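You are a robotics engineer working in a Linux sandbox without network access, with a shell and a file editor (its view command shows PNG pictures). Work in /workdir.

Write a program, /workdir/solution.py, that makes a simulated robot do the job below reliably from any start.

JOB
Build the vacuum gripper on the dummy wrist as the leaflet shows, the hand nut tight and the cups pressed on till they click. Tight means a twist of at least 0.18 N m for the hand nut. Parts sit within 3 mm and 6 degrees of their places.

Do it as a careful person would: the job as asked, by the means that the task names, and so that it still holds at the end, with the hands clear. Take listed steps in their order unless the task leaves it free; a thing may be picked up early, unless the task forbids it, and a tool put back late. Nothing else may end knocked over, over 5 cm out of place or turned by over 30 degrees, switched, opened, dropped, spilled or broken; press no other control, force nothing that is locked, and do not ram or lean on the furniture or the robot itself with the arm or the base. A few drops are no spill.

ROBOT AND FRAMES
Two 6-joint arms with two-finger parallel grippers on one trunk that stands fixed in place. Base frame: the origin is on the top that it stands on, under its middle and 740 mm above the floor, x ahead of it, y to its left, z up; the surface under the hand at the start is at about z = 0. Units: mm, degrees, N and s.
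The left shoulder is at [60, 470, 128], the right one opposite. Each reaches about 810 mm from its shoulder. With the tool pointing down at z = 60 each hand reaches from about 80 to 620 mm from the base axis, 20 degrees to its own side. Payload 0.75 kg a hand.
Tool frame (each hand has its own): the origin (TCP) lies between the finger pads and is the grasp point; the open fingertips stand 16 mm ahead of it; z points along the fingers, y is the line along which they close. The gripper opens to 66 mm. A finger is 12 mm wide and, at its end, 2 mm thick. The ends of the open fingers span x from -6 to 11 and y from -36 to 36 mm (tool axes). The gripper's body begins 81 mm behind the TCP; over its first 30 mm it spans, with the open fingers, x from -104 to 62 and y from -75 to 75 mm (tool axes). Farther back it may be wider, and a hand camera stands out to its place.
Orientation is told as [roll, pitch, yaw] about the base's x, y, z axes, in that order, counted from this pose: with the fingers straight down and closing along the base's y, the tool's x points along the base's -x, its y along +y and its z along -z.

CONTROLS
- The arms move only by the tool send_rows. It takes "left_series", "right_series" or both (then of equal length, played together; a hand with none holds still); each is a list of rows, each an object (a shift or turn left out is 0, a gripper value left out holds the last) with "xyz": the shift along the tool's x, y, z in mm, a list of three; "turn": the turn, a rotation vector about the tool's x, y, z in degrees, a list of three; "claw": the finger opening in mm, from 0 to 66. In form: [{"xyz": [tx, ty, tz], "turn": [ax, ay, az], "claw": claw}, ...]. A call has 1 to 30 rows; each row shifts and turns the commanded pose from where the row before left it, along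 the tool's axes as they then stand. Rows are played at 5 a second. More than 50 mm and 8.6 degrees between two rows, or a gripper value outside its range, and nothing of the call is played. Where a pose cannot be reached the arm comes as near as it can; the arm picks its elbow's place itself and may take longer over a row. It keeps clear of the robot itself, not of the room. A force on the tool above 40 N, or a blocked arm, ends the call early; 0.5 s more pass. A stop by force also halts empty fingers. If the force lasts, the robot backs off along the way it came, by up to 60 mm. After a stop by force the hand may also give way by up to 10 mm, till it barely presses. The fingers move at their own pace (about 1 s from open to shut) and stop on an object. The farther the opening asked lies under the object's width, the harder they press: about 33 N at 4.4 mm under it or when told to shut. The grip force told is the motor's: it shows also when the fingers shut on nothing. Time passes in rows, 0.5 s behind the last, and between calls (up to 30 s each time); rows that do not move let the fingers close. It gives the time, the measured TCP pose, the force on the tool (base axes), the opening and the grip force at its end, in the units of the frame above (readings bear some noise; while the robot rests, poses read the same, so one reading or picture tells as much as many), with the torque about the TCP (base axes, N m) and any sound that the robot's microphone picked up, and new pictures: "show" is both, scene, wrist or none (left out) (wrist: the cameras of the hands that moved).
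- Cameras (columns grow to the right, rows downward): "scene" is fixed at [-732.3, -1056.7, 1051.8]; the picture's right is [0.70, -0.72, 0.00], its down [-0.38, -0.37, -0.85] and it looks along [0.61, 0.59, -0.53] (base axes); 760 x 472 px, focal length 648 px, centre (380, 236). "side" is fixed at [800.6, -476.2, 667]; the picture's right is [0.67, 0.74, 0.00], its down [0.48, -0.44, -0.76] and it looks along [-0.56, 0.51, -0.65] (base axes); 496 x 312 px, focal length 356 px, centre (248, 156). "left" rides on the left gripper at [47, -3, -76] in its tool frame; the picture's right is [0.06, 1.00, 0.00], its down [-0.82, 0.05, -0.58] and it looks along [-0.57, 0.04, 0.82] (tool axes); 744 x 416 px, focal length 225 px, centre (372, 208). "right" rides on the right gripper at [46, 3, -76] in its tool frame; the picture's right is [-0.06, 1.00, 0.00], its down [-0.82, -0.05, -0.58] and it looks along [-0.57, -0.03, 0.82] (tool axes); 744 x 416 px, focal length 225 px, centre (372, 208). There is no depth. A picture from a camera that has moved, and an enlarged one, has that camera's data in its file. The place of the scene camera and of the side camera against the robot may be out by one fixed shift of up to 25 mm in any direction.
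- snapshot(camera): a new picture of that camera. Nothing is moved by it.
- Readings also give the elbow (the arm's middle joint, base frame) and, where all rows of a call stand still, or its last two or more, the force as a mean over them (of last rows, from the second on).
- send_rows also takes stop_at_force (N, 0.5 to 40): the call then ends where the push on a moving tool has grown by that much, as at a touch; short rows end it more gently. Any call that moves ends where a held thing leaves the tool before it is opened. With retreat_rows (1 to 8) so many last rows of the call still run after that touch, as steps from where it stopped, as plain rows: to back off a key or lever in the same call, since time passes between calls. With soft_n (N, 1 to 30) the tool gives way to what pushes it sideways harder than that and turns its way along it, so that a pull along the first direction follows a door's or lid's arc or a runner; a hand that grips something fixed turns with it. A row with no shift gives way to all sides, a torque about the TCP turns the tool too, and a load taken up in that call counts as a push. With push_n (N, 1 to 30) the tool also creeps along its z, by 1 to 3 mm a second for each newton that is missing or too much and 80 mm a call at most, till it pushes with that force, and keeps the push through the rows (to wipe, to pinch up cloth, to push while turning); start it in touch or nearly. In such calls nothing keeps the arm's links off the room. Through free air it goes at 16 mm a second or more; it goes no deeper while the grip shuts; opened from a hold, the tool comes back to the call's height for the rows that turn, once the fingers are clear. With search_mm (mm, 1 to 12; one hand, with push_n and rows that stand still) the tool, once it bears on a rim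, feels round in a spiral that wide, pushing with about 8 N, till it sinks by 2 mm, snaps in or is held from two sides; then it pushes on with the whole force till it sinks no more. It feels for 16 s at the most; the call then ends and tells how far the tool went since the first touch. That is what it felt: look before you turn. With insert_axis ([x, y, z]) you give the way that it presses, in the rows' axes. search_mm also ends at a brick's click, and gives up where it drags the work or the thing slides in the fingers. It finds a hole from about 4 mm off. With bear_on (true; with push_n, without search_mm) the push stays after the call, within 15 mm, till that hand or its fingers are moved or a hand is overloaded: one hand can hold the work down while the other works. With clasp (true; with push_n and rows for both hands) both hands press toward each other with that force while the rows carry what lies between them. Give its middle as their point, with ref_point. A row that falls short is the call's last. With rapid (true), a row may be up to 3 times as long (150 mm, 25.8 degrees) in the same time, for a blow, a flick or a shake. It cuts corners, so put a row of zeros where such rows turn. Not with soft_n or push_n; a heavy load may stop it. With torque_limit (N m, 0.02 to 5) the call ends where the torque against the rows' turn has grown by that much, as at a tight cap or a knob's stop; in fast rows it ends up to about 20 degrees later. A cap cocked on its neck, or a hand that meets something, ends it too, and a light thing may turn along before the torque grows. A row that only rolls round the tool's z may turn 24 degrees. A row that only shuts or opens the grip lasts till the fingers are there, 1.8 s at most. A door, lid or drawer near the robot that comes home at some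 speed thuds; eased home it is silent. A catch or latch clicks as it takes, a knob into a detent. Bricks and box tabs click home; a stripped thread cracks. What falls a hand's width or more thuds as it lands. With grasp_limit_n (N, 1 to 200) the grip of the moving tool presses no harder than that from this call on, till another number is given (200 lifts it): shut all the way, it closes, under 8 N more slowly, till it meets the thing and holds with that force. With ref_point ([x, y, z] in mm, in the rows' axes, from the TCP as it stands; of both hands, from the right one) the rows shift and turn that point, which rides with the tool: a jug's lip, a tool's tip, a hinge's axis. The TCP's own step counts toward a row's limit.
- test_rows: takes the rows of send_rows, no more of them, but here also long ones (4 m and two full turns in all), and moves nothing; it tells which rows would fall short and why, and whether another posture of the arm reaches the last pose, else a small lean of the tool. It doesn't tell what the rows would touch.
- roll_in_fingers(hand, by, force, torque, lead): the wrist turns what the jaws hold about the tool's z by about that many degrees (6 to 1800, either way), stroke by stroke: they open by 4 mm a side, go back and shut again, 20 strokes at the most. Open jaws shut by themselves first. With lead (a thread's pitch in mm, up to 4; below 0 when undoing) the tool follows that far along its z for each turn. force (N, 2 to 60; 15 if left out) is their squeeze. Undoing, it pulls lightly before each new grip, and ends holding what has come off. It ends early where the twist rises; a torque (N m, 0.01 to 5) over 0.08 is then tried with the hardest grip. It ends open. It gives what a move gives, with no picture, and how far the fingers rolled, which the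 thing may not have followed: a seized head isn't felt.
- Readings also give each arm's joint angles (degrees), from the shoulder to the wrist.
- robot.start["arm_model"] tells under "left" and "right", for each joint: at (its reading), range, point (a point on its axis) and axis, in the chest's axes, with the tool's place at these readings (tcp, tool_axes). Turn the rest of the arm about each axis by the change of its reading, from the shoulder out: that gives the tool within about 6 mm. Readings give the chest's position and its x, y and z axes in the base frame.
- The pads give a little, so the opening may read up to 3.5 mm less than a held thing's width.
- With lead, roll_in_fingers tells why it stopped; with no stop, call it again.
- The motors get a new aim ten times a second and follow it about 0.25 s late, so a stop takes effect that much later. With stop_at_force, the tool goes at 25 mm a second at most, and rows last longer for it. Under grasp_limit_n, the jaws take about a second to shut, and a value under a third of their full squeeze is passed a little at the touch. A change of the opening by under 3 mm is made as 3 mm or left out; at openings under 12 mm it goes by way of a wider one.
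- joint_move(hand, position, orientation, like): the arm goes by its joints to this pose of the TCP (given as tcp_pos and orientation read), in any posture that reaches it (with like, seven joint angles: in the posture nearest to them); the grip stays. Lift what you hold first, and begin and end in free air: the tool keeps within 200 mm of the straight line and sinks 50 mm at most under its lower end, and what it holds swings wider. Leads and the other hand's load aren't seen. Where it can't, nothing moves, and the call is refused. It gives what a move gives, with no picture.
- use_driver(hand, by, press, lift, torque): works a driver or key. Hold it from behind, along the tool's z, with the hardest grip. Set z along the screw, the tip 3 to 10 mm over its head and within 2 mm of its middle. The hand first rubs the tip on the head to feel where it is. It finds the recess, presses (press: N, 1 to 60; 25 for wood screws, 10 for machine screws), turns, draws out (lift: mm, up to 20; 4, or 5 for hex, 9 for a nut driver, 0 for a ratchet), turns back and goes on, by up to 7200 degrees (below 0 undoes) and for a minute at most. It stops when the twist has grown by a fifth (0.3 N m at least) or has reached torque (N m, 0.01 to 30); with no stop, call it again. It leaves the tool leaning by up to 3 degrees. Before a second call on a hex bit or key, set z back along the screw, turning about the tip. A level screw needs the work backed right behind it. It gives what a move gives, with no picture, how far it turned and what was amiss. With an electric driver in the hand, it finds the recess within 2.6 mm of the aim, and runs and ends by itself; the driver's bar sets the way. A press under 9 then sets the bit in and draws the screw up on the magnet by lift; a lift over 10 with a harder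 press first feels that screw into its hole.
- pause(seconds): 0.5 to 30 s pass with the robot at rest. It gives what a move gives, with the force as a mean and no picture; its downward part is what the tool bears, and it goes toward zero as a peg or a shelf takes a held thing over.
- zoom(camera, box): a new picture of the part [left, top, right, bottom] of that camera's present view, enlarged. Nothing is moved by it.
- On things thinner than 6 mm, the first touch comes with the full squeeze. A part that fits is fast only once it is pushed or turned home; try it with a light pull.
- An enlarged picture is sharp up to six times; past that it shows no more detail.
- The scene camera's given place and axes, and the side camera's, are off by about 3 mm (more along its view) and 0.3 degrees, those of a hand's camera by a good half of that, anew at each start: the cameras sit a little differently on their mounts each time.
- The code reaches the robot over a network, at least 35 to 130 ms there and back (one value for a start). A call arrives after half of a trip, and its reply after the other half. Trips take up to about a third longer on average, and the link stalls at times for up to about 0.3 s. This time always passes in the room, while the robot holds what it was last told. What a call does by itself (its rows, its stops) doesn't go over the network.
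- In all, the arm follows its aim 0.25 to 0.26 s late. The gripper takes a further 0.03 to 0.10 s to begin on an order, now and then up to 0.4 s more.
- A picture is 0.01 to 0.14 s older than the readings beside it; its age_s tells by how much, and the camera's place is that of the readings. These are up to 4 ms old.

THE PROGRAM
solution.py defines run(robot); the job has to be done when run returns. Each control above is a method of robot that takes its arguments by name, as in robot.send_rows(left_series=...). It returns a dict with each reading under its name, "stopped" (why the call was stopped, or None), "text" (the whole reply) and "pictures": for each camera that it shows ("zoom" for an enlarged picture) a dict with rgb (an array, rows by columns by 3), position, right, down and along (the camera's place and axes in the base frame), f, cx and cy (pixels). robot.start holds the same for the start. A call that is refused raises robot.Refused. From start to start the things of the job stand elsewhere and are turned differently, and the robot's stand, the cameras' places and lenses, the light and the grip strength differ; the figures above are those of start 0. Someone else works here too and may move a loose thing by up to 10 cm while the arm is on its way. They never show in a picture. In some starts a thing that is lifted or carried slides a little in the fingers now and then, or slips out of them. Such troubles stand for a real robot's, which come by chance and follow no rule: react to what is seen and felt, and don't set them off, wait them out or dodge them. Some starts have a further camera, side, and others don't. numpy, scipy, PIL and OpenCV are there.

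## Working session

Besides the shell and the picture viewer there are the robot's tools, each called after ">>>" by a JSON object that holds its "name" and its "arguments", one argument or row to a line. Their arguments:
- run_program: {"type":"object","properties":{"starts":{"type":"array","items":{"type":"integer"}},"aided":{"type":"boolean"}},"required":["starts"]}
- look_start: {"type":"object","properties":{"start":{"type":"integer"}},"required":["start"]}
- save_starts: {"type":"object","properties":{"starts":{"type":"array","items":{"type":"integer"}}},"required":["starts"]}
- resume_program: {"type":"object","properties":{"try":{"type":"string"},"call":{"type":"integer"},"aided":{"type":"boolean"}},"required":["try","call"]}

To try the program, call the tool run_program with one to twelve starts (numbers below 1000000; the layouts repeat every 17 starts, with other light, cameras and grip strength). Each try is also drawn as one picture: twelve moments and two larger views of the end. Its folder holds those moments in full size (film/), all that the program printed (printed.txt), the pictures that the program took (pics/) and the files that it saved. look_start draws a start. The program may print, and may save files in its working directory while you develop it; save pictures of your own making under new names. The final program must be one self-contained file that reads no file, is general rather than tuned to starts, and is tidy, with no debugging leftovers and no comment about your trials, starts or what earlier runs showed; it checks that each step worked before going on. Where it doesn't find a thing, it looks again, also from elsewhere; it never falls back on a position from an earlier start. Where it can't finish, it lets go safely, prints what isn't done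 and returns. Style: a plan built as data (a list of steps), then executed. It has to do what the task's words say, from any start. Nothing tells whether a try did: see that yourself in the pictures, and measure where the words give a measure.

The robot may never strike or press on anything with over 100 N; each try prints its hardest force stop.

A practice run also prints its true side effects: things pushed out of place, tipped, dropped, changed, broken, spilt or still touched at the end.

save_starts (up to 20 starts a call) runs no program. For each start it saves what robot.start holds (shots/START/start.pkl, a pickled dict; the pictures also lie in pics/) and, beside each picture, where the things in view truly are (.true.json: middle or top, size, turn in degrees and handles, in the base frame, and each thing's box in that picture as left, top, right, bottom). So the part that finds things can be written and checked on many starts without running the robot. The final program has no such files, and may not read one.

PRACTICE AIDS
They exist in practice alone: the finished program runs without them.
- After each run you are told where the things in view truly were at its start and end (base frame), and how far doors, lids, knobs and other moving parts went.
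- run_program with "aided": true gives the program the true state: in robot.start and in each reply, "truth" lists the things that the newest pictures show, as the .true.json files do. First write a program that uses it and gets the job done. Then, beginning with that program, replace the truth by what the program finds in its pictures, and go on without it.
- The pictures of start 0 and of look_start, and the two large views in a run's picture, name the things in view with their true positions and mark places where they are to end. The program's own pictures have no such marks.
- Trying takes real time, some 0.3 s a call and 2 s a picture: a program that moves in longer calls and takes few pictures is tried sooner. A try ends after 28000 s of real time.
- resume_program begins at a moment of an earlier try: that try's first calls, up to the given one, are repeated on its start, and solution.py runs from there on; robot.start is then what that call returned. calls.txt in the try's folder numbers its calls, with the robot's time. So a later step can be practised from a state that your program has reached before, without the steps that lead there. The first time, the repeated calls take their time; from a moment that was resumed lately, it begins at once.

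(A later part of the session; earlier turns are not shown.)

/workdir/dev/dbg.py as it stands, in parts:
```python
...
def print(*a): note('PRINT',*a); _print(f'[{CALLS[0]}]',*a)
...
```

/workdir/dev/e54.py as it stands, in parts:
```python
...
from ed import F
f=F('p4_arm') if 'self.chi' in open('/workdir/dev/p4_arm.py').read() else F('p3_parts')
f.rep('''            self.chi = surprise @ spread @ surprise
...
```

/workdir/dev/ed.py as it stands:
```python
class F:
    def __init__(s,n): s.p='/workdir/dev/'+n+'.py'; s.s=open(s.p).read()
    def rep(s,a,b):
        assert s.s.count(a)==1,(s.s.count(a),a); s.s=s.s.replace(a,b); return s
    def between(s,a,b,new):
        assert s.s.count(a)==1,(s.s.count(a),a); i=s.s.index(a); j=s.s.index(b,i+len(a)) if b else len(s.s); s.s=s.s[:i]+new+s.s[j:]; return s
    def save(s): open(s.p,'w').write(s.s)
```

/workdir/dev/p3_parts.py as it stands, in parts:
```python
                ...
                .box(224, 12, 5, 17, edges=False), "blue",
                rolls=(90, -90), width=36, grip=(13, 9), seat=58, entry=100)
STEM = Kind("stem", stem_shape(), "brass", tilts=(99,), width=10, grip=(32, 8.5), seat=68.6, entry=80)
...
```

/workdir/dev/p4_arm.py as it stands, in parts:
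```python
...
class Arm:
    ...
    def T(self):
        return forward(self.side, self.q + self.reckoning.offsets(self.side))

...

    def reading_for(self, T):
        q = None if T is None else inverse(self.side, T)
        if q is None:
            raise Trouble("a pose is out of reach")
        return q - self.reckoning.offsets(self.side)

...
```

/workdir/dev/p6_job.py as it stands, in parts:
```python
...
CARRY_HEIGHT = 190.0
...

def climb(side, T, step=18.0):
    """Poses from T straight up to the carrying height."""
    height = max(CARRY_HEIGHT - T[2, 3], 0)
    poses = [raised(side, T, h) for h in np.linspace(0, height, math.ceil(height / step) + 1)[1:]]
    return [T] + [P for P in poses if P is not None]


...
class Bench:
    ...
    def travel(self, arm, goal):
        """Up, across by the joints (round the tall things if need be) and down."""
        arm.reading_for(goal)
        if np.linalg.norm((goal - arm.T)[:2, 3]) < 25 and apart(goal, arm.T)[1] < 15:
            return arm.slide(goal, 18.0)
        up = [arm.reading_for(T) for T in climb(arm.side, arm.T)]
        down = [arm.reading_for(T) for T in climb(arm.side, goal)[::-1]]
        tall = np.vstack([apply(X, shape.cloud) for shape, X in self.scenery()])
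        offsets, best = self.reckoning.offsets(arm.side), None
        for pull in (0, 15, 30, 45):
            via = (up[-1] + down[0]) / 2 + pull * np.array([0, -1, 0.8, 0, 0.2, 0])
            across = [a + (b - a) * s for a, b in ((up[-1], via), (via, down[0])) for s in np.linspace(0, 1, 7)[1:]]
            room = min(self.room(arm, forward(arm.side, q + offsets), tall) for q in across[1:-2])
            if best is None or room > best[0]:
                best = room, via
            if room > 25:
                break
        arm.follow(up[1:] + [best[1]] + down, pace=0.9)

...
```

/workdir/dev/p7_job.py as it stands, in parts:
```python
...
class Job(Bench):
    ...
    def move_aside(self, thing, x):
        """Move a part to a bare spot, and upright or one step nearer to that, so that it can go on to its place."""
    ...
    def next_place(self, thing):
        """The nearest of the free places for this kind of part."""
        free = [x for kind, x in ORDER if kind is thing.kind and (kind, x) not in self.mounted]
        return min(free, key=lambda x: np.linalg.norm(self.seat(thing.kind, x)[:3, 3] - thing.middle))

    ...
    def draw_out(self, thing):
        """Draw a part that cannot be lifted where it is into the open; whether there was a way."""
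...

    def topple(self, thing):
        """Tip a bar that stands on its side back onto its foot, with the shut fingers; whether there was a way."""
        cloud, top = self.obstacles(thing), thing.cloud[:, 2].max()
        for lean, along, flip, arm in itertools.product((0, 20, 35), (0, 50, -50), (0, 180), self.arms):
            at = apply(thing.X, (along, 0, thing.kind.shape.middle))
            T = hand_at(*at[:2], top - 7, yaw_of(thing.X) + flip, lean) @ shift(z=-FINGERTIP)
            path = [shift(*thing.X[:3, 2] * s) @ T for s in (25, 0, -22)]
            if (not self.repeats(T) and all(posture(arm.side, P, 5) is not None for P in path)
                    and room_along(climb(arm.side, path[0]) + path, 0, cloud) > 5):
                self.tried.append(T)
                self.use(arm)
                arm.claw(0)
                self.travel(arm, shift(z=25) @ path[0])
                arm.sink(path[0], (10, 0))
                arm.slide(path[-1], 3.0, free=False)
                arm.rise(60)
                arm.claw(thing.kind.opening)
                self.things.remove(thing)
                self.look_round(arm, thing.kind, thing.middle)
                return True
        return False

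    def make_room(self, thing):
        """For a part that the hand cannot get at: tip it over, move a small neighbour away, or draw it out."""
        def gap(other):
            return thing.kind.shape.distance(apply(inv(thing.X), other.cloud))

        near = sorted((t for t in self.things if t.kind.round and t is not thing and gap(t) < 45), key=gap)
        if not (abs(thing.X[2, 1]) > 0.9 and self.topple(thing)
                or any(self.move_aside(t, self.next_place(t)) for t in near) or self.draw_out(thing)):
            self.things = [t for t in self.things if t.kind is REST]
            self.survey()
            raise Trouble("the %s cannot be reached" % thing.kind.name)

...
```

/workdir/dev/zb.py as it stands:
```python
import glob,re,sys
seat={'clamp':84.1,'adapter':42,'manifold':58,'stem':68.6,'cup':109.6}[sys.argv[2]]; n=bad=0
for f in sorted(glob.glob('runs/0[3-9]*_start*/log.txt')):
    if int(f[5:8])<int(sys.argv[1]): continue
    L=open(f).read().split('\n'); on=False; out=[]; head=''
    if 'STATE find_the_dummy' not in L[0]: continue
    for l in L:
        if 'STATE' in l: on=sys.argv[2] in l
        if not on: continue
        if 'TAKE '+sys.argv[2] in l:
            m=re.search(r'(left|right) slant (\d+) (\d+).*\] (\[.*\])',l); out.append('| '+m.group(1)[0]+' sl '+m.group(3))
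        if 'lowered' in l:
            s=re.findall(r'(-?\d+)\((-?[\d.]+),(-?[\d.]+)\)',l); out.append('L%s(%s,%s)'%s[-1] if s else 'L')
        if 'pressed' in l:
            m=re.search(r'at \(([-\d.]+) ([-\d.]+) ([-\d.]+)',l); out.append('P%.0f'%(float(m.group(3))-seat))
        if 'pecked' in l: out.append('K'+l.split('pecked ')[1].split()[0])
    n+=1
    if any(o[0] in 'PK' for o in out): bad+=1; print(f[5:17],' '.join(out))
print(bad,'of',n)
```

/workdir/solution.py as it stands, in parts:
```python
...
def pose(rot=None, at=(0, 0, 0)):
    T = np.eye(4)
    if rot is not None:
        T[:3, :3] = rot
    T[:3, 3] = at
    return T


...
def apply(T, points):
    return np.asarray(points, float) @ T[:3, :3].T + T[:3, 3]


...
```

```bash
cd /workdir; ls runs | tail -40; for d in runs/03[6-9]_* runs/04[014]_*; do n=$(grep -c PRINT $d/log.txt 2>/dev/null); echo "$d $n: $(grep PRINT $d/log.txt 2>/dev/null | grep -v 'is built' | cut -c1-110 | tr '\n' '|')"; done
```

```text
041_start269
041_start270
041_start271
041_start272
042_start265
043_start239
043_start256
043_start257
043_start258
043_start260
043_start262
043_start264
043_start268
044_start273
044_start274
044_start275
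044_start276
044_start277
044_start278
044_start279
044_start280
044_start281
044_start282
044_start283
044_start284
045_start274
046_start278
047_start250
048_start264
049_start274
050_start278
051_start250
052_start264
053_start261
054_start251
055_start274
056_start256
057_start262
058_start239
059_start257
runs/036_start231 0: 
runs/037_start231 0: 
runs/038_start231 0: 
runs/039_start238 3: [120] PRINT fit the manifold: the manifold is no longer where it was|[424] PRINT tighten the hand nut: the hand nut is not down on the strip|
runs/039_start239 9: [429] PRINT fit the cup at +47 mm: the cup is no longer where it was|[487] PRINT fit the cup at -47 mm: the cup has shifted in the fingers|[636] PRINT fit the cup at -87 mm: no cup was found within reach|[742] PRINT fit the cup at -87 mm: no cup was found within reach|[848] PRINT fit the cup at -87 mm: no cup was found within reach|[954] PRINT fit the cup at -87 mm: no cup was found within reach|[1060] PRINT fit the cup at -87 mm: no cup was found within reach|[1168] PRINT fit the cup at -87 mm: no cup was found within reach|[1171] PRINT Not done: fit the cup at -87 mm|
runs/039_start240 1: 
runs/039_start241 1: 
runs/039_start242 4: [77] PRINT fit the adapter: the move was stopped: stopped in row 6 (right hand): the held thing left the tool;|[125] PRINT fit the manifold: the manifold is no longer where it was|[474] PRINT fit the cup at -87 mm: the cup is no longer where it was|
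runs/039_start243 4: [94] PRINT fit the adapter: the adapter is no longer where it was|[131] PRINT fit the manifold: the move was stopped: stopped in row 8 (left hand): the held thing left the tool|[245] PRINT fit the stem at -47 mm: the stem has shifted in the fingers|
runs/039_start244 1: 
runs/039_start245 2: [113] PRINT fit the manifold: the move was stopped: stopped in row 8 (left hand): the held thing left the tool|
runs/039_start246 1: 
runs/039_start247 1: 
runs/039_start248 2: [493] PRINT fit the cup at -87 mm: the cup is no longer where it was|
runs/039_start249 1: 
runs/040_start239 1: 
runs/040_start250 2: [502] PRINT fit the cup at -87 mm: the cup is no longer where it was|
runs/040_start251 3: [319] PRINT fit the hand nut: the hand nut is no longer where it was|[448] PRINT fit the cup at +87 mm: the cup has shifted in the fingers|
runs/040_start252 1: 
runs/040_start253 1: 
runs/040_start254 3: [389] PRINT fit the cup at +87 mm: the cup is no longer where it was|[454] PRINT fit the cup at -47 mm: the cup has shifted in the fingers|
runs/040_start255 2: [124] PRINT fit the manifold: the manifold is no longer where it was|
runs/040_start256 1: 
runs/040_start257 1: 
runs/040_start258 1: 
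runs/040_start259 5: [114] PRINT fit the manifold: the move was stopped: stopped in row 8 (left hand): the held thing left the tool|[301] PRINT fit the hand nut: the move was stopped: stopped in row 30 (left hand): the held thing left the too|[354] PRINT fit the hand nut: the hand nut is no longer where it was|[513] PRINT fit the cup at -87 mm: the cup is no longer where it was|
runs/040_start260 1: 
runs/041_start261 2: [79] PRINT clear the site: the cup is no longer where it was|
runs/041_start262 1: 
runs/041_start263 1: 
runs/041_start264 1: 
runs/041_start265 7: [305] PRINT fit the clamp strip: the move was stopped: stopped in row 25 (left hand): the held thing left the |[323] PRINT fit the clamp strip: the hand nut is no longer where it was|[361] PRINT fit the clamp strip: the clamp strip cannot be reached|[397] PRINT fit the clamp strip: the clamp strip cannot be reached|[519] PRINT fit the clamp strip: the clamp strip cannot be reached|[621] PRINT fit the clamp strip: the clamp strip cannot be reached|[624] PRINT Not done: fit the clamp strip; fit the hand nut; tighten the hand nut; fit the cup at +87 mm; fit |
runs/041_start266 2: [476] PRINT fit the cup at -87 mm: the arm fell short of a pose|
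runs/041_start267 4: [98] PRINT fit the adapter: the move was stopped: stopped in row 7 (left hand): the held thing left the tool; |[150] PRINT fit the manifold: the move was stopped: stopped in row 8 (left hand): the held thing left the tool|[425] PRINT fit the cup at +87 mm: the cup is no longer where it was|
runs/041_start268 1: 
runs/041_start269 2: [287] PRINT fit the clamp strip: the move was stopped: stopped in row 7 (left hand): the held thing left the t|
runs/041_start270 2: [96] PRINT fit the adapter: the move was stopped: stopped in row 4 (left hand): the held thing left the tool; |
runs/041_start271 1: 
runs/041_start272 1: 
runs/044_start273 2: [126] PRINT fit the manifold: the move was stopped: stopped in row 7 (left hand): the held thing left the tool|
runs/044_start274 9: [110] PRINT fit the adapter: the adapter is no longer where it was|[119] PRINT fit the adapter: the adapter is no longer where it was|[379] PRINT fit the clamp strip: the clamp strip has shifted in the fingers|[409] PRINT fit the clamp strip: a pose is out of reach|[414] PRINT fit the clamp strip: the move was stopped: stopped in row 18 (left hand): the held thing left the |[561] PRINT fit the clamp strip: no clamp strip was found within reach|[693] PRINT fit the clamp strip: no clamp strip was found within reach|[823] PRINT fit the clamp strip: no clamp strip was found within reach|[826] PRINT Not done: fit the clamp strip; fit the hand nut; tighten the hand nut; fit the cup at +87 mm; fit |
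runs/044_start275 1: 
runs/044_start276 1: 
runs/044_start277 1: 
runs/044_start278 5: [367] PRINT fit the clamp strip: the clamp strip has shifted in the fingers|[392] PRINT fit the clamp strip: the clamp strip is no longer where it was|[459] PRINT fit the clamp strip: the clamp strip has shifted in the fingers|[464] PRINT fit the clamp strip: the move was stopped: stopped in row 24 (left hand): the held thing left the |
runs/044_start279 1: 
runs/044_start280 2: [94] PRINT fit the adapter: the adapter is no longer where it was|
runs/044_start281 1: 
runs/044_start282 4: [112] PRINT fit the adapter: the adapter is no longer where it was|[243] PRINT fit the manifold: the manifold has shifted in the fingers|[269] PRINT fit the manifold: the manifold is no longer where it was|
runs/044_start283 2: [91] PRINT clear the site: the cup is no longer where it was|
runs/044_start284 1: 
```

```bash
cd /workdir; rm -rf dev_bak_e60; cp -r dev dev_bak_e60; cat > dev/e61.py <<'EOF'
import sys; sys.path.insert(0,'/workdir/dev')
from ed import F
f=F('p7_job')
s=open('/workdir/dev/p7_job.py').read()
a=s.index('    def topple(self, thing):'); b=s.index('    def make_room(self, thing):')
s=s[:a]+s[b:]
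s=s.replace('"""For a part that the hand cannot get at: tip it over, move a small neighbour away, or draw it out."""','"""For a part that the hand cannot get at: move a small neighbour away, or draw the part out."""')
s=s.replace('''        if not (abs(thing.X[2, 1]) > 0.9 and self.topple(thing)
                or any(self.move_aside(t, self.next_place(t)) for t in near) or self.draw_out(thing)):
''','''        if not (any(self.move_aside(t, self.next_place(t)) for t in near) or self.draw_out(thing)):
''')
open('/workdir/dev/p7_job.py','w').write(s)
s=open('/workdir/dev/p3_parts.py').read()
s=s.replace('''                rolls=(90, -90), width=36, grip=(13, 9), seat=58, entry=100)''','''                width=36, grip=(13, 9), seat=58, entry=100)''')
open('/workdir/dev/p3_parts.py','w').write(s)
s=open('/workdir/dev/p6_job.py').read()
s=s.replace('''def climb(side, T, step=18.0):
    """Poses from T straight up to the carrying height."""
    height = max(CARRY_HEIGHT - T[2, 3], 0)
''','''def climb(side, T, step=18.0, top=CARRY_HEIGHT):
    """Poses from T straight up to the carrying height."""
    height = max(top - T[2, 3], 0)
''')
s=s.replace('''        up = [arm.reading_for(T) for T in climb(arm.side, arm.T)]
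        down = [arm.reading_for(T) for T in climb(arm.side, goal)[::-1]]
''','''        top = CARRY_HEIGHT + max(arm.dip(arm.T) - 40, arm.dip(goal) - 40, 0)
        up = [arm.reading_for(T) for T in climb(arm.side, arm.T, top=top)]
        down = [arm.reading_for(T) for T in climb(arm.side, goal, top=top)[::-1]]
''')
open('/workdir/dev/p6_job.py','w').write(s)
s=open('/workdir/dev/p4_arm.py').read()
s=s.replace('''    def reading_for(self, T):
''','''    def dip(self, T):
        """How far the load hangs below the tool at that pose."""
        return T[2, 3] - apply(T @ self.in_hand, self.held.kind.shape.cloud)[:, 2].min() if self.held else 0.0

    def reading_for(self, T):
''')
open('/workdir/dev/p4_arm.py','w').write(s)
EOF
python3 dev/e61.py; diff -r dev dev_bak_e60 | grep -c '^[<>]'; dev/build.sh dev/dbg.py; grep -n "topple" solution.py
```

```text
42
2050 solution.py
```

>>> {"name": "run_program", "arguments": {
  "starts": [285,286,287,288,289,290,291,292,293,294,295,296]
}}

```text
start 285: the program ran to its end; ended at 754 s after 505 calls; force stops 0; side effects: none; picture: runs/060_start285/film.png
truly, at the start (base frame, mm): wrist adapter middle [193.0, 11.0, 8.0], turned 166.0 degrees; vacuum manifold middle [463.0, 232.0, 11.0], turned 14.0 degrees; cup stem middle [245.0, -151.0, 26.0], turned -168.0 degrees; cup stem middle [374.0, -182.0, 26.0], turned 166.0 degrees; cup stem middle [319.0, -181.0, 26.0], turned -111.0 degrees; cup stem middle [168.0, -81.0, 26.0], turned 173.0 degrees; clamp strip middle [219.0, 194.0, 18.0], turned -117.0 degrees; hand nut middle [502.0, 320.0, 9.0], turned 128.0 degrees; suction cup middle [523.0, -356.0, 12.0], turned -111.0 degrees; suction cup middle [193.0, -262.0, 12.0], turned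 26.0 degrees; suction cup middle [289.0, -395.0, 12.0], turned 52.0 degrees; suction cup middle [155.0, -207.0, 12.0], turned 57.0 degrees; stem holder middle [355.0, -305.0, 9.0], turned -90.0 degrees; strip rest middle [219.0, 194.0, 7.0], turned -117.0 degrees; leaflet middle [609.0, -89.0, 133.0], turned -75.0 degrees
truly, at the end (base frame, mm): wrist adapter middle [305.0, -70.0, 50.0], turned -90.0 degrees; vacuum manifold middle [305.0, -70.0, 69.0], turned -90.0 degrees; cup stem middle [305.0, -157.0, 93.0], turned 73.0 degrees; cup stem middle [305.0, -117.0, 93.0], turned -180.0 degrees; cup stem middle [305.0, -23.0, 93.0], turned -104.0 degrees; clamp strip middle [305.0, -71.0, 88.0], turned 90.0 degrees; suction cup middle [305.0, -157.0, 122.0], turned -22.0 degrees; suction cup middle [305.0, -23.0, 122.0], turned 56.0 degrees; suction cup middle [305.0, 17.0, 122.0], turned 97.0 degrees; suction cup middle [305.0, -117.0, 122.0], turned 40.0 degrees; stem holder middle [355.0, -305.0, 9.0], turned -90.0 degrees; strip rest middle [219.0, 194.0, 7.0], turned -117.0 degrees
[505] The vacuum gripper is built.

start 286: the program ran to its end; ended at 776 s after 502 calls; force stops 0; side effects: none; picture: runs/060_start286/film.png
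truly, at the start (base frame, mm): wrist adapter middle [287.0, -211.0, 8.0], turned -141.0 degrees; vacuum manifold middle [285.0, 127.0, 11.0], turned 111.0 degrees; cup stem middle [339.0, -47.0, 26.0], turned 110.0 degrees; cup stem middle [335.0, -326.0, 26.0], turned 32.0 degrees; cup stem middle [130.0, -363.0, 26.0], turned -156.0 degrees; cup stem middle [182.0, -278.0, 26.0], turned -89.0 degrees; clamp strip middle [136.0, 206.0, 18.0], turned -100.0 degrees; hand nut middle [13.0, -207.0, 9.0], turned -162.0 degrees; suction cup middle [187.0, 11.0, 12.0], turned -108.0 degrees; suction cup middle [285.0, -56.0, 12.0], turned -73.0 degrees; suction cup middle [91.0, -190.0, 12.0], turned -104.0 degrees; suction cup middle [83.0, -131.0, 12.0], turned -118.0 degrees; stem holder middle [255.0, -355.0, 9.0], turned -90.0 degrees; leaflet middle [518.0, -188.0, 133.0], turned -103.0 degrees; strip rest middle [136.0, 206.0, 7.0], turned -100.0 degrees
truly, at the end (base frame, mm): wrist adapter middle [205.0, -120.0, 50.0], turned -90.0 degrees; vacuum manifold middle [205.0, -120.0, 69.0], turned 90.0 degrees; cup stem middle [205.0, -33.0, 93.0], turned 136.0 degrees; cup stem middle [205.0, -167.0, 93.0], turned 44.0 degrees; cup stem middle [205.0, -207.0, 93.0], turned -126.0 degrees; cup stem middle [205.0, -73.0, 93.0], turned -74.0 degrees; clamp strip middle [204.0, -121.0, 88.0], turned 90.0 degrees; hand nut middle [205.0, -120.0, 101.0], turned -73.0 degrees; suction cup middle [205.0, -167.0, 122.0], turned -109.0 degrees; suction cup middle [205.0, -207.0, 122.0], turned 47.0 degrees; suction cup middle [205.0, -33.0, 122.0], turned -118.0 degrees; suction cup middle [205.0, -73.0, 122.0], turned -102.0 degrees; stem holder middle [255.0,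 -355.0, 9.0], turned -90.0 degrees; strip rest middle [136.0, 206.0, 7.0], turned -100.0 degrees; leaflet middle [518.0, -188.0, 133.0], turned -103.0 degrees
[502] The vacuum gripper is built.

start 287: the program ran to its end; ended at 827 s after 537 calls; force stops 0; side effects: none; picture: runs/060_start287/film.png
truly, at the start (base frame, mm): wrist adapter middle [179.0, 100.0, 8.0], turned -179.0 degrees; vacuum manifold middle [350.0, 232.0, 11.0], turned -57.0 degrees; cup stem middle [349.0, -337.0, 26.0], turned -93.0 degrees; cup stem middle [164.0, -246.0, 26.0], turned -141.0 degrees; cup stem middle [401.0, 13.0, 26.0], turned 5.0 degrees; cup stem middle [159.0, -178.0, 7.0], turned -66.0 degrees; clamp strip middle [111.0, 228.0, 18.0], turned -87.0 degrees; hand nut middle [251.0, 79.0, 9.0], turned 120.0 degrees; suction cup middle [391.0, -108.0, 12.0], turned 0.0 degrees; suction cup middle [115.0, -272.0, 12.0], turned 175.0 degrees; suction cup middle [117.0, -42.0, 12.0], turned 120.0 degrees; suction cup middle [322.0, -250.0, 12.0], turned -49.0 degrees; stem holder middle [229.0, -231.0, 9.0], turned -96.0 degrees; leaflet middle [572.0, 27.0, 133.0], turned -80.0 degrees; strip rest middle [111.0, 228.0, 7.0], turned -87.0 degrees
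truly, at the end (base frame, mm): wrist adapter middle [255.0, -20.0, 50.0], turned 90.0 degrees; vacuum manifold middle [255.0, -20.0, 69.0], turned -90.0 degrees; cup stem middle [256.0, 28.0, 93.0], turned -44.0 degrees; cup stem middle [255.0, -67.0, 93.0], turned -137.0 degrees; cup stem middle [256.0, 67.0, 93.0], turned -14.0 degrees; cup stem middle [255.0, -107.0, 93.0], turned -153.0 degrees; clamp strip middle [256.0, -20.0, 88.0], turned -90.0 degrees; hand nut middle [255.0, -20.0, 101.0], turned -110.0 degrees; suction cup middle [255.0, -67.0, 122.0], turned 16.0 degrees; suction cup middle [256.0, 28.0, 122.0], turned -169.0 degrees; suction cup middle [256.0, 67.0, 122.0], turned 120.0 degrees; suction cup middle [255.0, -107.0, 122.0], turned -5.0 degrees; stem holder middle [229.0, -231.0, 9.0], turned -96.0 degrees; strip rest middle [111.0, 228.0, 7.0], turned -87.0 degrees
[537] The vacuum gripper is built.

start 288: the program ran to its end; ended at 856 s after 562 calls; force stops 0; side effects: none; picture: runs/060_start288/film.png
truly, at the start (base frame, mm): wrist adapter middle [37.0, 228.0, 8.0], turned 142.0 degrees; vacuum manifold middle [296.0, 213.0, 11.0], turned -175.0 degrees; cup stem middle [370.0, -247.0, 26.0], turned -175.0 degrees; cup stem middle [109.0, -210.0, 26.0], turned 32.0 degrees; cup stem middle [410.0, 113.0, 26.0], turned -102.0 degrees; cup stem middle [205.0, -133.0, 26.0], turned -133.0 degrees; clamp strip middle [259.0, 402.0, 18.0], turned -87.0 degrees; hand nut middle [80.0, 60.0, 9.0], turned 46.0 degrees; suction cup middle [338.0, 69.0, 12.0], turned -171.0 degrees; suction cup middle [157.0, 122.0, 12.0], turned 150.0 degrees; suction cup middle [208.0, -226.0, 12.0], turned 175.0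 degrees; suction cup middle [58.0, -257.0, 12.0], turned -50.0 degrees; strip rest middle [259.0, 402.0, 7.0], turned -87.0 degrees; stem holder middle [305.0, -205.0, 9.0], turned -90.0 degrees
truly, at the end (base frame, mm): wrist adapter middle [255.0, 30.0, 50.0], turned 90.0 degrees; vacuum manifold middle [255.0, 30.0, 69.0], turned 90.0 degrees; cup stem middle [255.0, -16.0, 93.0], turned -167.0 degrees; cup stem middle [255.0, 77.0, 93.0], turned 46.0 degrees; cup stem middle [255.0, 117.0, 93.0], turned -104.0 degrees; cup stem middle [256.0, -56.0, 93.0], turned -105.0 degrees; clamp strip middle [256.0, 31.0, 88.0], turned -90.0 degrees; hand nut middle [255.0, 30.0, 101.0], turned -166.0 degrees; suction cup middle [255.0, 77.0, 122.0], turned 127.0 degrees; suction cup middle [255.0, 117.0, 122.0], turned -118.0 degrees; suction cup middle [256.0, -56.0, 122.0], turned 163.0 degrees; suction cup middle [255.0, -16.0, 122.0], turned -81.0 degrees; strip rest middle [259.0, 402.0, 7.0], turned -87.0 degrees; stem holder middle [305.0, -205.0, 9.0], turned -90.0 degrees
[511] fit the cup at -87 mm: the cup has shifted in the fingers
[532] fit the cup at -87 mm: the cup is no longer where it was
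[562] The vacuum gripper is built.

start 289: the program ran to its end; ended at 872 s after 568 calls; force stops 0; side effects: none; picture: runs/060_start289/film.png
truly, at the start (base frame, mm): wrist adapter middle [412.0, 288.0, 8.0], turned 140.0 degrees; vacuum manifold middle [181.0, 36.0, 11.0], turned -58.0 degrees; cup stem middle [300.0, 116.0, 26.0], turned 91.0 degrees; cup stem middle [419.0, -260.0, 26.0], turned 11.0 degrees; cup stem middle [460.0, 18.0, 26.0], turned 150.0 degrees; cup stem middle [419.0, -360.0, 26.0], turned 84.0 degrees; clamp strip middle [328.0, 343.0, 18.0], turned -94.0 degrees; hand nut middle [201.0, 388.0, 9.0], turned -151.0 degrees; suction cup middle [430.0, 71.0, 12.0], turned 102.0 degrees; suction cup middle [140.0, -189.0, 12.0], turned -1.0 degrees; suction cup middle [362.0, -39.0, 12.0], turned -64.0 degrees; suction cup middle [433.0, -138.0, 12.0], turned -120.0 degrees; stem holder middle [355.0, -205.0, 9.0], turned -90.0 degrees; strip rest middle [328.0, 343.0, 7.0], turned -94.0 degrees; leaflet middle [600.0, 106.0, 133.0], turned -92.0 degrees
truly, at the end (base frame, mm): wrist adapter middle [305.0, 30.0, 50.0], turned 90.0 degrees; vacuum manifold middle [305.0, 30.0, 69.0], turned -90.0 degrees; cup stem middle [305.0, 117.0, 93.0], turned 101.0 degrees; cup stem middle [305.0, 77.0, 93.0], turned 76.0 degrees; cup stem middle [305.0, -57.0, 93.0], turned 105.0 degrees; cup stem middle [305.0, -16.0, 93.0], turned 135.0 degrees; clamp strip middle [304.0, 31.0, 88.0], turned -90.0 degrees; hand nut middle [305.0, 30.0, 101.0], turned -54.0 degrees; suction cup middle [305.0, 117.0, 122.0], turned 105.0 degrees; suction cup middle [305.0, 77.0, 122.0], turned -17.0 degrees; suction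 cup middle [305.0, -57.0, 122.0], turned -125.0 degrees; suction cup middle [305.0, -16.0, 122.0], turned -120.0 degrees; strip rest middle [328.0, 343.0, 7.0], turned -94.0 degrees; stem holder middle [355.0, -205.0, 9.0], turned -90.0 degrees
[568] The vacuum gripper is built.

start 290: the program ran to its end; ended at 699 s after 471 calls; force stops 0; side effects: none; picture: runs/060_start290/film.png
truly, at the start (base frame, mm): wrist adapter middle [164.0, 85.0, 8.0], turned 65.0 degrees; vacuum manifold middle [430.0, 340.0, 11.0], turned -25.0 degrees; cup stem middle [159.0, -8.0, 26.0], turned 66.0 degrees; cup stem middle [219.0, -317.0, 26.0], turned -50.0 degrees; cup stem middle [416.0, -288.0, 26.0], turned 116.0 degrees; cup stem middle [260.0, -348.0, 26.0], turned -58.0 degrees; clamp strip middle [260.0, 257.0, 18.0], turned -93.0 degrees; hand nut middle [319.0, -119.0, 9.0], turned 153.0 degrees; suction cup middle [253.0, -172.0, 12.0], turned 145.0 degrees; suction cup middle [446.0, 59.0, 12.0], turned 28.0 degrees; suction cup middle [395.0, -61.0, 12.0], turned 108.0 degrees; suction cup middle [414.0, -117.0, 12.0], turned 171.0 degrees; strip rest middle [260.0, 257.0, 7.0], turned -93.0 degrees; stem holder middle [355.0, -255.0, 9.0], turned -90.0 degrees; leaflet middle [619.0, -11.0, 133.0], turned -86.0 degrees
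truly, at the end (base frame, mm): wrist adapter middle [305.0, -20.0, 50.0], turned 90.0 degrees; vacuum manifold middle [305.0, -20.0, 69.0], turned -90.0 degrees; cup stem middle [305.0, 67.0, 93.0], turned 75.0 degrees; cup stem middle [305.0, -67.0, 93.0], turned -38.0 degrees; cup stem middle [305.0, -107.0, 93.0], turned 142.0 degrees; cup stem middle [305.0, 27.0, 93.0], turned -15.0 degrees; clamp strip middle [306.0, -20.0, 88.0], turned -90.0 degrees; hand nut middle [305.0, -20.0, 101.0], turned -101.0 degrees; suction cup middle [305.0, -107.0, 122.0], turned -141.0 degrees; suction cup middle [305.0, 67.0, 122.0], turned 14.0 degrees; suction cup middle [305.0, -67.0, 122.0], turned 139.0 degrees; suction cup middle [305.0, 27.0, 122.0], turned 52.0 degrees; strip rest middle [260.0, 257.0, 7.0], turned -93.0 degrees; stem holder middle [355.0, -255.0, 9.0], turned -90.0 degrees
[471] The vacuum gripper is built.

start 291: the program ran to its end; ended at 751 s after 491 calls; force stops 0; side effects: none; picture: runs/060_start291/film.png
truly, at the start (base frame, mm): wrist adapter middle [121.0, 72.0, 8.0], turned -54.0 degrees; vacuum manifold middle [356.0, 200.0, 11.0], turned 94.0 degrees; cup stem middle [351.0, -248.0, 26.0], turned -167.0 degrees; cup stem middle [341.0, -153.0, 26.0], turned 10.0 degrees; cup stem middle [236.0, -284.0, 26.0], turned 100.0 degrees; cup stem middle [293.0, -218.0, 26.0], turned -45.0 degrees; clamp strip middle [235.0, 229.0, 18.0], turned -122.0 degrees; hand nut middle [135.0, -89.0, 9.0], turned 50.0 degrees; suction cup middle [190.0, -353.0, 12.0], turned -88.0 degrees; suction cup middle [115.0, -299.0, 12.0], turned -136.0 degrees; suction cup middle [435.0, -238.0, 12.0], turned 32.0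 degrees; suction cup middle [210.0, -224.0, 12.0], turned -55.0 degrees; stem holder middle [305.0, -355.0, 9.0], turned -90.0 degrees; strip rest middle [235.0, 229.0, 7.0], turned -122.0 degrees; leaflet middle [575.0, -163.0, 133.0], turned -90.0 degrees
truly, at the end (base frame, mm): wrist adapter middle [255.0, -120.0, 50.0], turned -89.0 degrees; vacuum manifold middle [255.0, -120.0, 69.0], turned -89.0 degrees; cup stem middle [256.0, -167.0, 93.0], turned -134.0 degrees; cup stem middle [256.0, -207.0, 93.0], turned 41.0 degrees; cup stem middle [254.0, -33.0, 93.0], turned 106.0 degrees; cup stem middle [254.0, -73.0, 93.0], turned -29.0 degrees; clamp strip middle [256.0, -121.0, 88.0], turned 91.0 degrees; hand nut middle [255.0, -120.0, 101.0], turned 158.0 degrees; suction cup middle [256.0, -207.0, 122.0], turned -74.0 degrees; suction cup middle [254.0, -73.0, 122.0], turned -148.0 degrees; suction cup middle [256.0, -167.0, 122.0], turned -59.0 degrees; suction cup middle [254.0, -33.0, 122.0], turned 20.0 degrees; stem holder middle [305.0, -355.0, 9.0], turned -90.0 degrees; strip rest middle [236.0, 229.0, 7.0], turned -122.0 degrees; leaflet middle [575.0, -163.0, 133.0], turned -90.0 degrees
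[92] clear the site: the cup is no longer where it was
[491] The vacuum gripper is built.

start 292: the program ran to its end; ended at 768 s after 495 calls; force stops 0; side effects: none; picture: runs/060_start292/film.png
truly, at the start (base frame, mm): wrist adapter middle [387.0, 24.0, 8.0], turned 160.0 degrees; vacuum manifold middle [141.0, 168.0, 11.0], turned 80.0 degrees; cup stem middle [297.0, -460.0, 26.0], turned -101.0 degrees; cup stem middle [191.0, -202.0, 26.0], turned 11.0 degrees; cup stem middle [420.0, -171.0, 26.0], turned 93.0 degrees; cup stem middle [349.0, -169.0, 26.0], turned -92.0 degrees; clamp strip middle [302.0, 194.0, 18.0], turned -88.0 degrees; hand nut middle [251.0, 36.0, 9.0], turned 105.0 degrees; suction cup middle [229.0, -123.0, 12.0], turned -41.0 degrees; suction cup middle [218.0, -365.0, 12.0], turned 155.0 degrees; suction cup middle [456.0, -321.0, 12.0], turned -141.0 degrees; suction cup middle [333.0, -538.0, 12.0], turned -116.0 degrees; stem holder middle [355.0, -305.0, 9.0], turned -90.0 degrees; strip rest middle [302.0, 194.0, 7.0], turned -88.0 degrees; leaflet middle [597.0, 15.0, 133.0], turned -95.0 degrees
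truly, at the end (base frame, mm): wrist adapter middle [305.0, -70.0, 50.0], turned 90.0 degrees; vacuum manifold middle [305.0, -70.0, 69.0], turned 91.0 degrees; cup stem middle [303.0, 17.0, 93.0], turned -45.0 degrees; cup stem middle [304.0, -23.0, 93.0], turned 16.0 degrees; cup stem middle [305.0, -117.0, 93.0], turned 106.0 degrees; cup stem middle [306.0, -157.0, 93.0], turned -31.0 degrees; clamp strip middle [305.0, -71.0, 88.0], turned -89.0 degrees; hand nut middle [305.0, -70.0, 101.0], turned -163.0 degrees; suction cup middle [306.0, -157.0, 122.0], turned -101.0 degrees; suction cup middle [305.0, -117.0, 122.0], turned -175.0 degrees; suction cup middle [304.0, -23.0, 122.0], turned -65.0 degrees; suction cup middle [303.0, 17.0, 122.0], turned -41.0 degrees; stem holder middle [355.0, -305.0, 9.0], turned -90.0 degrees; strip rest middle [301.0, 194.0, 7.0], turned -88.0 degrees
[495] The vacuum gripper is built.

start 293: the program ran to its end; ended at 715 s after 473 calls; force stops 0; side effects: none; picture: runs/060_start293/film.png
truly, at the start (base frame, mm): wrist adapter middle [109.0, 48.0, 8.0], turned 179.0 degrees; vacuum manifold middle [383.0, 265.0, 11.0], turned 95.0 degrees; cup stem middle [224.0, -199.0, 26.0], turned 7.0 degrees; cup stem middle [459.0, -267.0, 26.0], turned 17.0 degrees; cup stem middle [439.0, -318.0, 26.0], turned 139.0 degrees; cup stem middle [411.0, -101.0, 26.0], turned -28.0 degrees; clamp strip middle [271.0, 303.0, 18.0], turned -85.0 degrees; hand nut middle [414.0, 36.0, 9.0], turned -141.0 degrees; suction cup middle [104.0, -305.0, 12.0], turned -174.0 degrees; suction cup middle [103.0, -236.0, 12.0], turned -108.0 degrees; suction cup middle [286.0, -431.0, 12.0], turned 2.0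 degrees; suction cup middle [228.0, -430.0, 12.0], turned 158.0 degrees; stem holder middle [355.0, -305.0, 9.0], turned -90.0 degrees; strip rest middle [271.0, 303.0, 7.0], turned -85.0 degrees; leaflet middle [605.0, -41.0, 133.0], turned -88.0 degrees
truly, at the end (base frame, mm): wrist adapter middle [305.0, -70.0, 50.0], turned -89.0 degrees; vacuum manifold middle [305.0, -70.0, 69.0], turned -90.0 degrees; cup stem middle [305.0, -116.0, 93.0], turned 15.0 degrees; cup stem middle [305.0, -156.0, 93.0], turned 15.0 degrees; cup stem middle [304.0, -22.0, 93.0], turned -164.0 degrees; cup stem middle [304.0, 18.0, 93.0], turned -15.0 degrees; clamp strip middle [304.0, -70.0, 88.0], turned 91.0 degrees; hand nut middle [305.0, -70.0, 101.0], turned -74.0 degrees; suction cup middle [305.0, -156.0, 122.0], turned 170.0 degrees; suction cup middle [304.0, -22.0, 122.0], turned -92.0 degrees; suction cup middle [304.0, 18.0, 122.0], turned 49.0 degrees; suction cup middle [305.0, -116.0, 122.0], turned 174.0 degrees; strip rest middle [271.0, 303.0, 7.0], turned -85.0 degrees; stem holder middle [355.0, -305.0, 9.0], turned -90.0 degrees
[473] The vacuum gripper is built.

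start 294: the program ran to its end; ended at 683 s after 471 calls; force stops 0; side effects: none; picture: runs/060_start294/film.png
truly, at the start (base frame, mm): wrist adapter middle [281.0, 91.0, 8.0], turned -130.0 degrees; vacuum manifold middle [415.0, 215.0, 11.0], turned -173.0 degrees; cup stem middle [364.0, -239.0, 26.0], turned 131.0 degrees; cup stem middle [373.0, -173.0, 26.0], turned -24.0 degrees; cup stem middle [217.0, -397.0, 26.0], turned -146.0 degrees; cup stem middle [242.0, -236.0, 26.0], turned -59.0 degrees; clamp strip middle [215.0, 268.0, 18.0], turned -78.0 degrees; hand nut middle [278.0, -177.0, 9.0], turned 131.0 degrees; suction cup middle [378.0, 1.0, 12.0], turned -52.0 degrees; suction cup middle [396.0, -374.0, 12.0], turned -140.0 degrees; suction cup middle [85.0, -214.0, 12.0], turned 32.0 degrees; suction cup middle [384.0, -113.0, 12.0], turned 74.0 degrees; stem holder middle [305.0, -305.0, 9.0], turned -90.0 degrees; leaflet middle [564.0, -157.0, 133.0], turned -86.0 degrees; strip rest middle [215.0, 268.0, 7.0], turned -78.0 degrees
truly, at the end (base frame, mm): wrist adapter middle [255.0, -70.0, 50.0], turned -90.0 degrees; vacuum manifold middle [255.0, -70.0, 69.0], turned -89.0 degrees; cup stem middle [255.0, -23.0, 93.0], turned 165.0 degrees; cup stem middle [254.0, 17.0, 93.0], turned -14.0 degrees; cup stem middle [257.0, -156.0, 93.0], turned -144.0 degrees; cup stem middle [256.0, -116.0, 93.0], turned -43.0 degrees; clamp strip middle [256.0, -70.0, 88.0], turned -89.0 degrees; hand nut middle [255.0, -70.0, 101.0], turned -97.0 degrees; suction cup middle [257.0, -156.0, 122.0], turned -21.0 degrees; suction cup middle [256.0, -117.0, 122.0], turned -92.0 degrees; suction cup middle [255.0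, -23.0, 122.0], turned 34.0 degrees; suction cup middle [254.0, 17.0, 122.0], turned 105.0 degrees; stem holder middle [305.0, -305.0, 9.0], turned -90.0 degrees; strip rest middle [215.0, 268.0, 7.0], turned -78.0 degrees; leaflet middle [564.0, -157.0, 133.0], turned -86.0 degrees
[471] The vacuum gripper is built.

start 295: the program ran to its end; ended at 740 s after 495 calls; force stops 0; side effects: none; picture: runs/060_start295/film.png
truly, at the start (base frame, mm): wrist adapter middle [393.0, -172.0, 8.0], turned -69.0 degrees; vacuum manifold middle [322.0, 44.0, 11.0], turned -74.0 degrees; cup stem middle [95.0, -229.0, 26.0], turned 163.0 degrees; cup stem middle [155.0, -176.0, 26.0], turned -22.0 degrees; cup stem middle [229.0, -483.0, 26.0], turned 57.0 degrees; cup stem middle [226.0, -411.0, 26.0], turned 157.0 degrees; clamp strip middle [203.0, 238.0, 18.0], turned -80.0 degrees; hand nut middle [94.0, 210.0, 9.0], turned 48.0 degrees; suction cup middle [391.0, -292.0, 12.0], turned 90.0 degrees; suction cup middle [228.0, -363.0, 12.0], turned -5.0 degrees; suction cup middle [113.0, -107.0, 12.0], turned -12.0 degrees; suction cup middle [221.0, -226.0, 12.0], turned 144.0 degrees; stem holder middle [305.0, -355.0, 9.0], turned -90.0 degrees; leaflet middle [572.0, -163.0, 133.0], turned -96.0 degrees; strip rest middle [203.0, 238.0, 7.0], turned -80.0 degrees
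truly, at the end (base frame, mm): wrist adapter middle [255.0, -120.0, 50.0], turned -90.0 degrees; vacuum manifold middle [255.0, -120.0, 69.0], turned -90.0 degrees; cup stem middle [255.0, -73.0, 93.0], turned 152.0 degrees; cup stem middle [255.0, -33.0, 93.0], turned -47.0 degrees; cup stem middle [256.0, -207.0, 93.0], turned 163.0 degrees; cup stem middle [256.0, -167.0, 93.0], turned -133.0 degrees; clamp strip middle [256.0, -121.0, 88.0], turned 90.0 degrees; hand nut middle [255.0, -120.0, 101.0], turned 175.0 degrees; suction cup middle [255.0, -73.0, 122.0], turned 150.0 degrees; suction cup middle [255.0, -33.0, 122.0], turned 26.0 degrees; suction cup middle [256.0, -167.0, 122.0], turned -27.0 degrees; suction cup middle [256.0, -207.0, 122.0], turned 160.0 degrees; stem holder middle [305.0, -355.0, 9.0], turned -90.0 degrees; strip rest middle [203.0, 239.0, 7.0], turned -80.0 degrees; leaflet middle [572.0, -163.0, 133.0], turned -96.0 degrees
[228] fit the stem at -87 mm: the stem is no longer where it was
[495] The vacuum gripper is built.

start 296: the program ran to its end; ended at 731 s after 496 calls; force stops 0; side effects: none; picture: runs/060_start296/film.png
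truly, at the start (base frame, mm): wrist adapter middle [145.0, 56.0, 8.0], turned -27.0 degrees; vacuum manifold middle [434.0, 298.0, 11.0], turned -44.0 degrees; cup stem middle [342.0, -5.0, 26.0], turned 90.0 degrees; cup stem middle [147.0, -58.0, 26.0], turned -47.0 degrees; cup stem middle [113.0, -340.0, 26.0], turned -161.0 degrees; cup stem middle [85.0, -91.0, 26.0], turned 75.0 degrees; clamp strip middle [208.0, 279.0, 18.0], turned -79.0 degrees; hand nut middle [235.0, 137.0, 9.0], turned -102.0 degrees; suction cup middle [399.0, -20.0, 12.0], turned -152.0 degrees; suction cup middle [382.0, -226.0, 12.0], turned -109.0 degrees; suction cup middle [399.0, -398.0, 12.0], turned -22.0 degrees; suction cup middle [219.0, -287.0, 12.0], turned 117.0 degrees; stem holder middle [305.0, -305.0, 9.0], turned -90.0 degrees; leaflet middle [561.0, -50.0, 133.0], turned -97.0 degrees; strip rest middle [208.0, 279.0, 7.0], turned -79.0 degrees
truly, at the end (base frame, mm): wrist adapter middle [255.0, -70.0, 50.0], turned -90.0 degrees; vacuum manifold middle [255.0, -70.0, 69.0], turned -89.0 degrees; cup stem middle [256.0, -117.0, 93.0], turned 107.0 degrees; cup stem middle [254.0, 17.0, 93.0], turned -46.0 degrees; cup stem middle [256.0, -157.0, 93.0], turned -162.0 degrees; cup stem middle [254.0, -23.0, 93.0], turned 46.0 degrees; clamp strip middle [255.0, -71.0, 88.0], turned 91.0 degrees; hand nut middle [255.0, -70.0, 101.0], turned -17.0 degrees; suction cup middle [256.0, -157.0, 122.0], turned -106.0 degrees; suction cup middle [256.0, -117.0, 122.0], turned -94.0 degrees; suction cup middle [254.0, -23.0, 122.0], turned 55.0 degrees; suction cup middle [254.0, 17.0, 122.0], turned 133.0 degrees; stem holder middle [305.0, -305.0, 9.0], turned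 -90.0 degrees; strip rest middle [208.0, 278.0, 7.0], turned -79.0 degrees
[496] The vacuum gripper is built.
```

View /workdir/runs/060_start285/film.png

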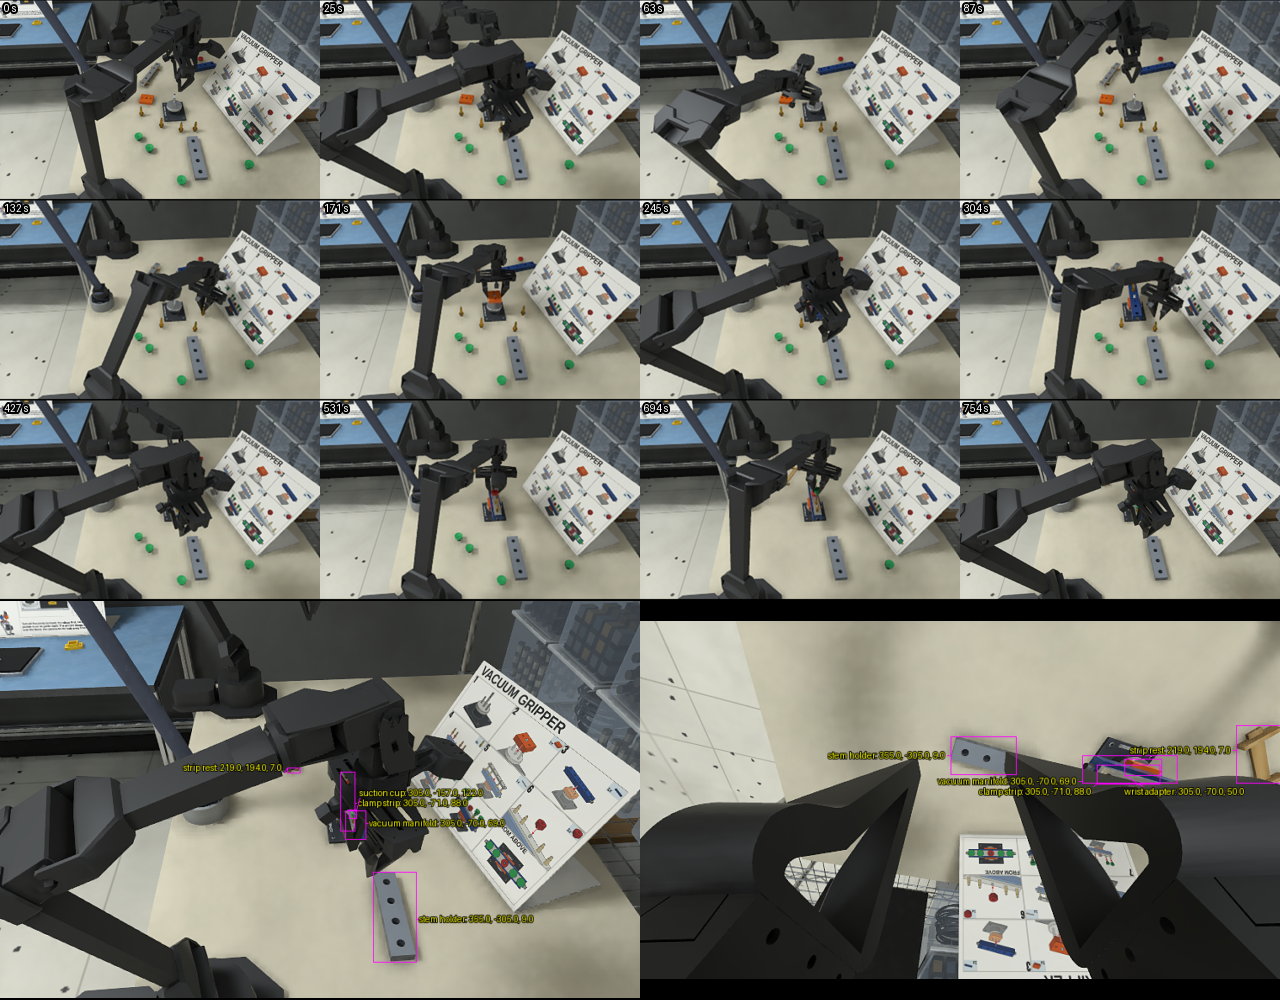

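```bash
cd /workdir; for d in runs/060_*; do echo "$d: $(grep 'roll q6' $d/log.txt | tail -3 | sed 's/.*tw \([-0-9.]*\).*/\1/' | tr '\n' ' ') clicks $(grep -c 'heard' $d/log.txt) nutfit $(grep 'fit hand nut' $d/log.txt | tail -1 | cut -c1-80)"; done; python3 dev/zb.py 60 clamp | tail -20
```

```text
runs/060_start285: 0.28 0.34 0.34  clicks 4 nutfit [392]    fit hand nut score 0.90 n 147 (303.9 -69.1 93.0 | 89.4 tilt 0.7) moved 
runs/060_start286: 0.26 0.30 0.34  clicks 4 nutfit [386]    fit hand nut score 0.91 n 147 (200.0 -117.9 93.2 | 90.0 tilt 0.8) moved
runs/060_start287: 0.30 0.32 0.33  clicks 4 nutfit [423]    fit hand nut score 0.90 n 147 (255.9 -15.1 92.9 | 90.4 tilt 0.6) moved 
runs/060_start288: 0.26 0.33 0.32  clicks 4 nutfit [405]    fit hand nut score 0.91 n 147 (257.0 29.4 92.7 | 90.1 tilt 0.8) moved [
runs/060_start289: 0.29 0.30 0.35  clicks 4 nutfit [417]    fit hand nut score 0.90 n 147 (299.6 30.7 93.0 | 90.0 tilt 0.8) moved [
runs/060_start290: 0.29 0.33 0.35  clicks 4 nutfit [356]    fit hand nut score 0.91 n 146 (311.2 -18.9 93.0 | 90.1 tilt 0.7) moved 
runs/060_start291: 0.30 0.33 0.33  clicks 4 nutfit [382]    fit hand nut score 0.90 n 147 (258.6 -121.5 93.2 | 90.0 tilt 0.7) moved
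runs/060_start292: 0.26 0.34 0.32  clicks 4 nutfit [360]    fit hand nut score 0.88 n 147 (304.6 -72.8 93.0 | 90.6 tilt 0.6) moved 
runs/060_start293: 0.29 0.30 0.33  clicks 4 nutfit [362]    fit hand nut score 0.88 n 147 (304.8 -67.0 92.9 | 91.0 tilt 0.8) moved 
runs/060_start294: 0.26 0.30 0.33  clicks 4 nutfit [357]    fit hand nut score 0.91 n 147 (263.3 -70.5 92.7 | 89.7 tilt 0.7) moved 
runs/060_start295: 0.27 0.32 0.32  clicks 4 nutfit [387]    fit hand nut score 0.87 n 148 (257.5 -117.4 93.0 | 89.9 tilt 0.5) moved
runs/060_start296: 0.28 0.34 0.33  clicks 4 nutfit [381]    fit hand nut score 0.88 n 148 (264.0 -72.8 92.5 | 90.5 tilt 0.9) moved 
0 of 12
```

```bash
cd /workdir; ls pics | head -60; ls runs/060_start285/pics | head -5; ls runs/060_start285/
```

```text
a.png
b.png
cal_adapter.png
cal_cup.png
cal_manifold.png
cal_nut.png
cal_stem.png
cal_strip.png
cal_wrist.png
fing.png
hand.png
lay.png
m.png
s0.png
scene_0.png
scene_9.png
side_0.png
side_9.png
000_left.json
000_left.png
000_right.json
000_right.png
000_scene.json
calls.txt
film
film.png
follows.pkl
log.txt
pics
printed.txt
solution.py
state_adapter.pkl
state_clamp_strip.pkl
state_clear_the_hands.pkl
state_clear_the_site.pkl
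state_cup+47.pkl
state_cup+87.pkl
state_cup-47.pkl
state_cup-87.pkl
state_find_the_dummy_wrist.pkl
state_find_the_leaflet.pkl
state_find_the_parts.pkl
state_hand_nut.pkl
state_manifold.pkl
state_stem+47.pkl
state_stem+87.pkl
state_stem-47.pkl
state_stem-87.pkl
state_tighten_the_hand_nut.pkl
views.pkl
```

```bash
cd /workdir; ls runs/*/pics/*zoom*.png 2>/dev/null | head; ls runs | head -12; ls runs/001*/pics | head -30; python3 - <<'EOF'
import cv2,numpy as np
im=cv2.imread('/workdir/runs/060_start285/film/'+sorted(__import__('os').listdir('/workdir/runs/060_start285/film'))[0]); print(im.shape)
EOF
```

```text
runs/002_start16/pics/001_zoom.png
runs/002_start16/pics/002_zoom.png
runs/002_start16/pics/003_zoom.png
runs/002_start16/pics/006_zoom.png
runs/003_start16/pics/002_zoom.png
runs/003_start16/pics/003_zoom.png
runs/003_start16/pics/004_zoom.png
runs/003_start16/pics/005_zoom.png
runs/003_start16/pics/006_zoom.png
runs/003_start16/pics/007_zoom.png
002_start16
003_start16
004_start0
005_start0
006_start12
006_start2
006_start3
006_start5
007_start0
007_start12
007_start7
008_start0
(400, 640, 3)ls: cannot access 'runs/001*/pics': No such file or directory
```

```bash
cd /workdir; python3 - <<'EOF'
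import cv2,numpy as np
ims=[cv2.imread(f'/workdir/runs/002_start16/pics/00{k}_zoom.png') for k in (1,2,3,6)]
ims=[cv2.resize(i,(760,472)) for i in ims]
cv2.imwrite('/workdir/pics/leaf_again.png',np.vstack([np.hstack(ims[:2]),np.hstack(ims[2:])]))
EOF
```

```text
(no output)
```

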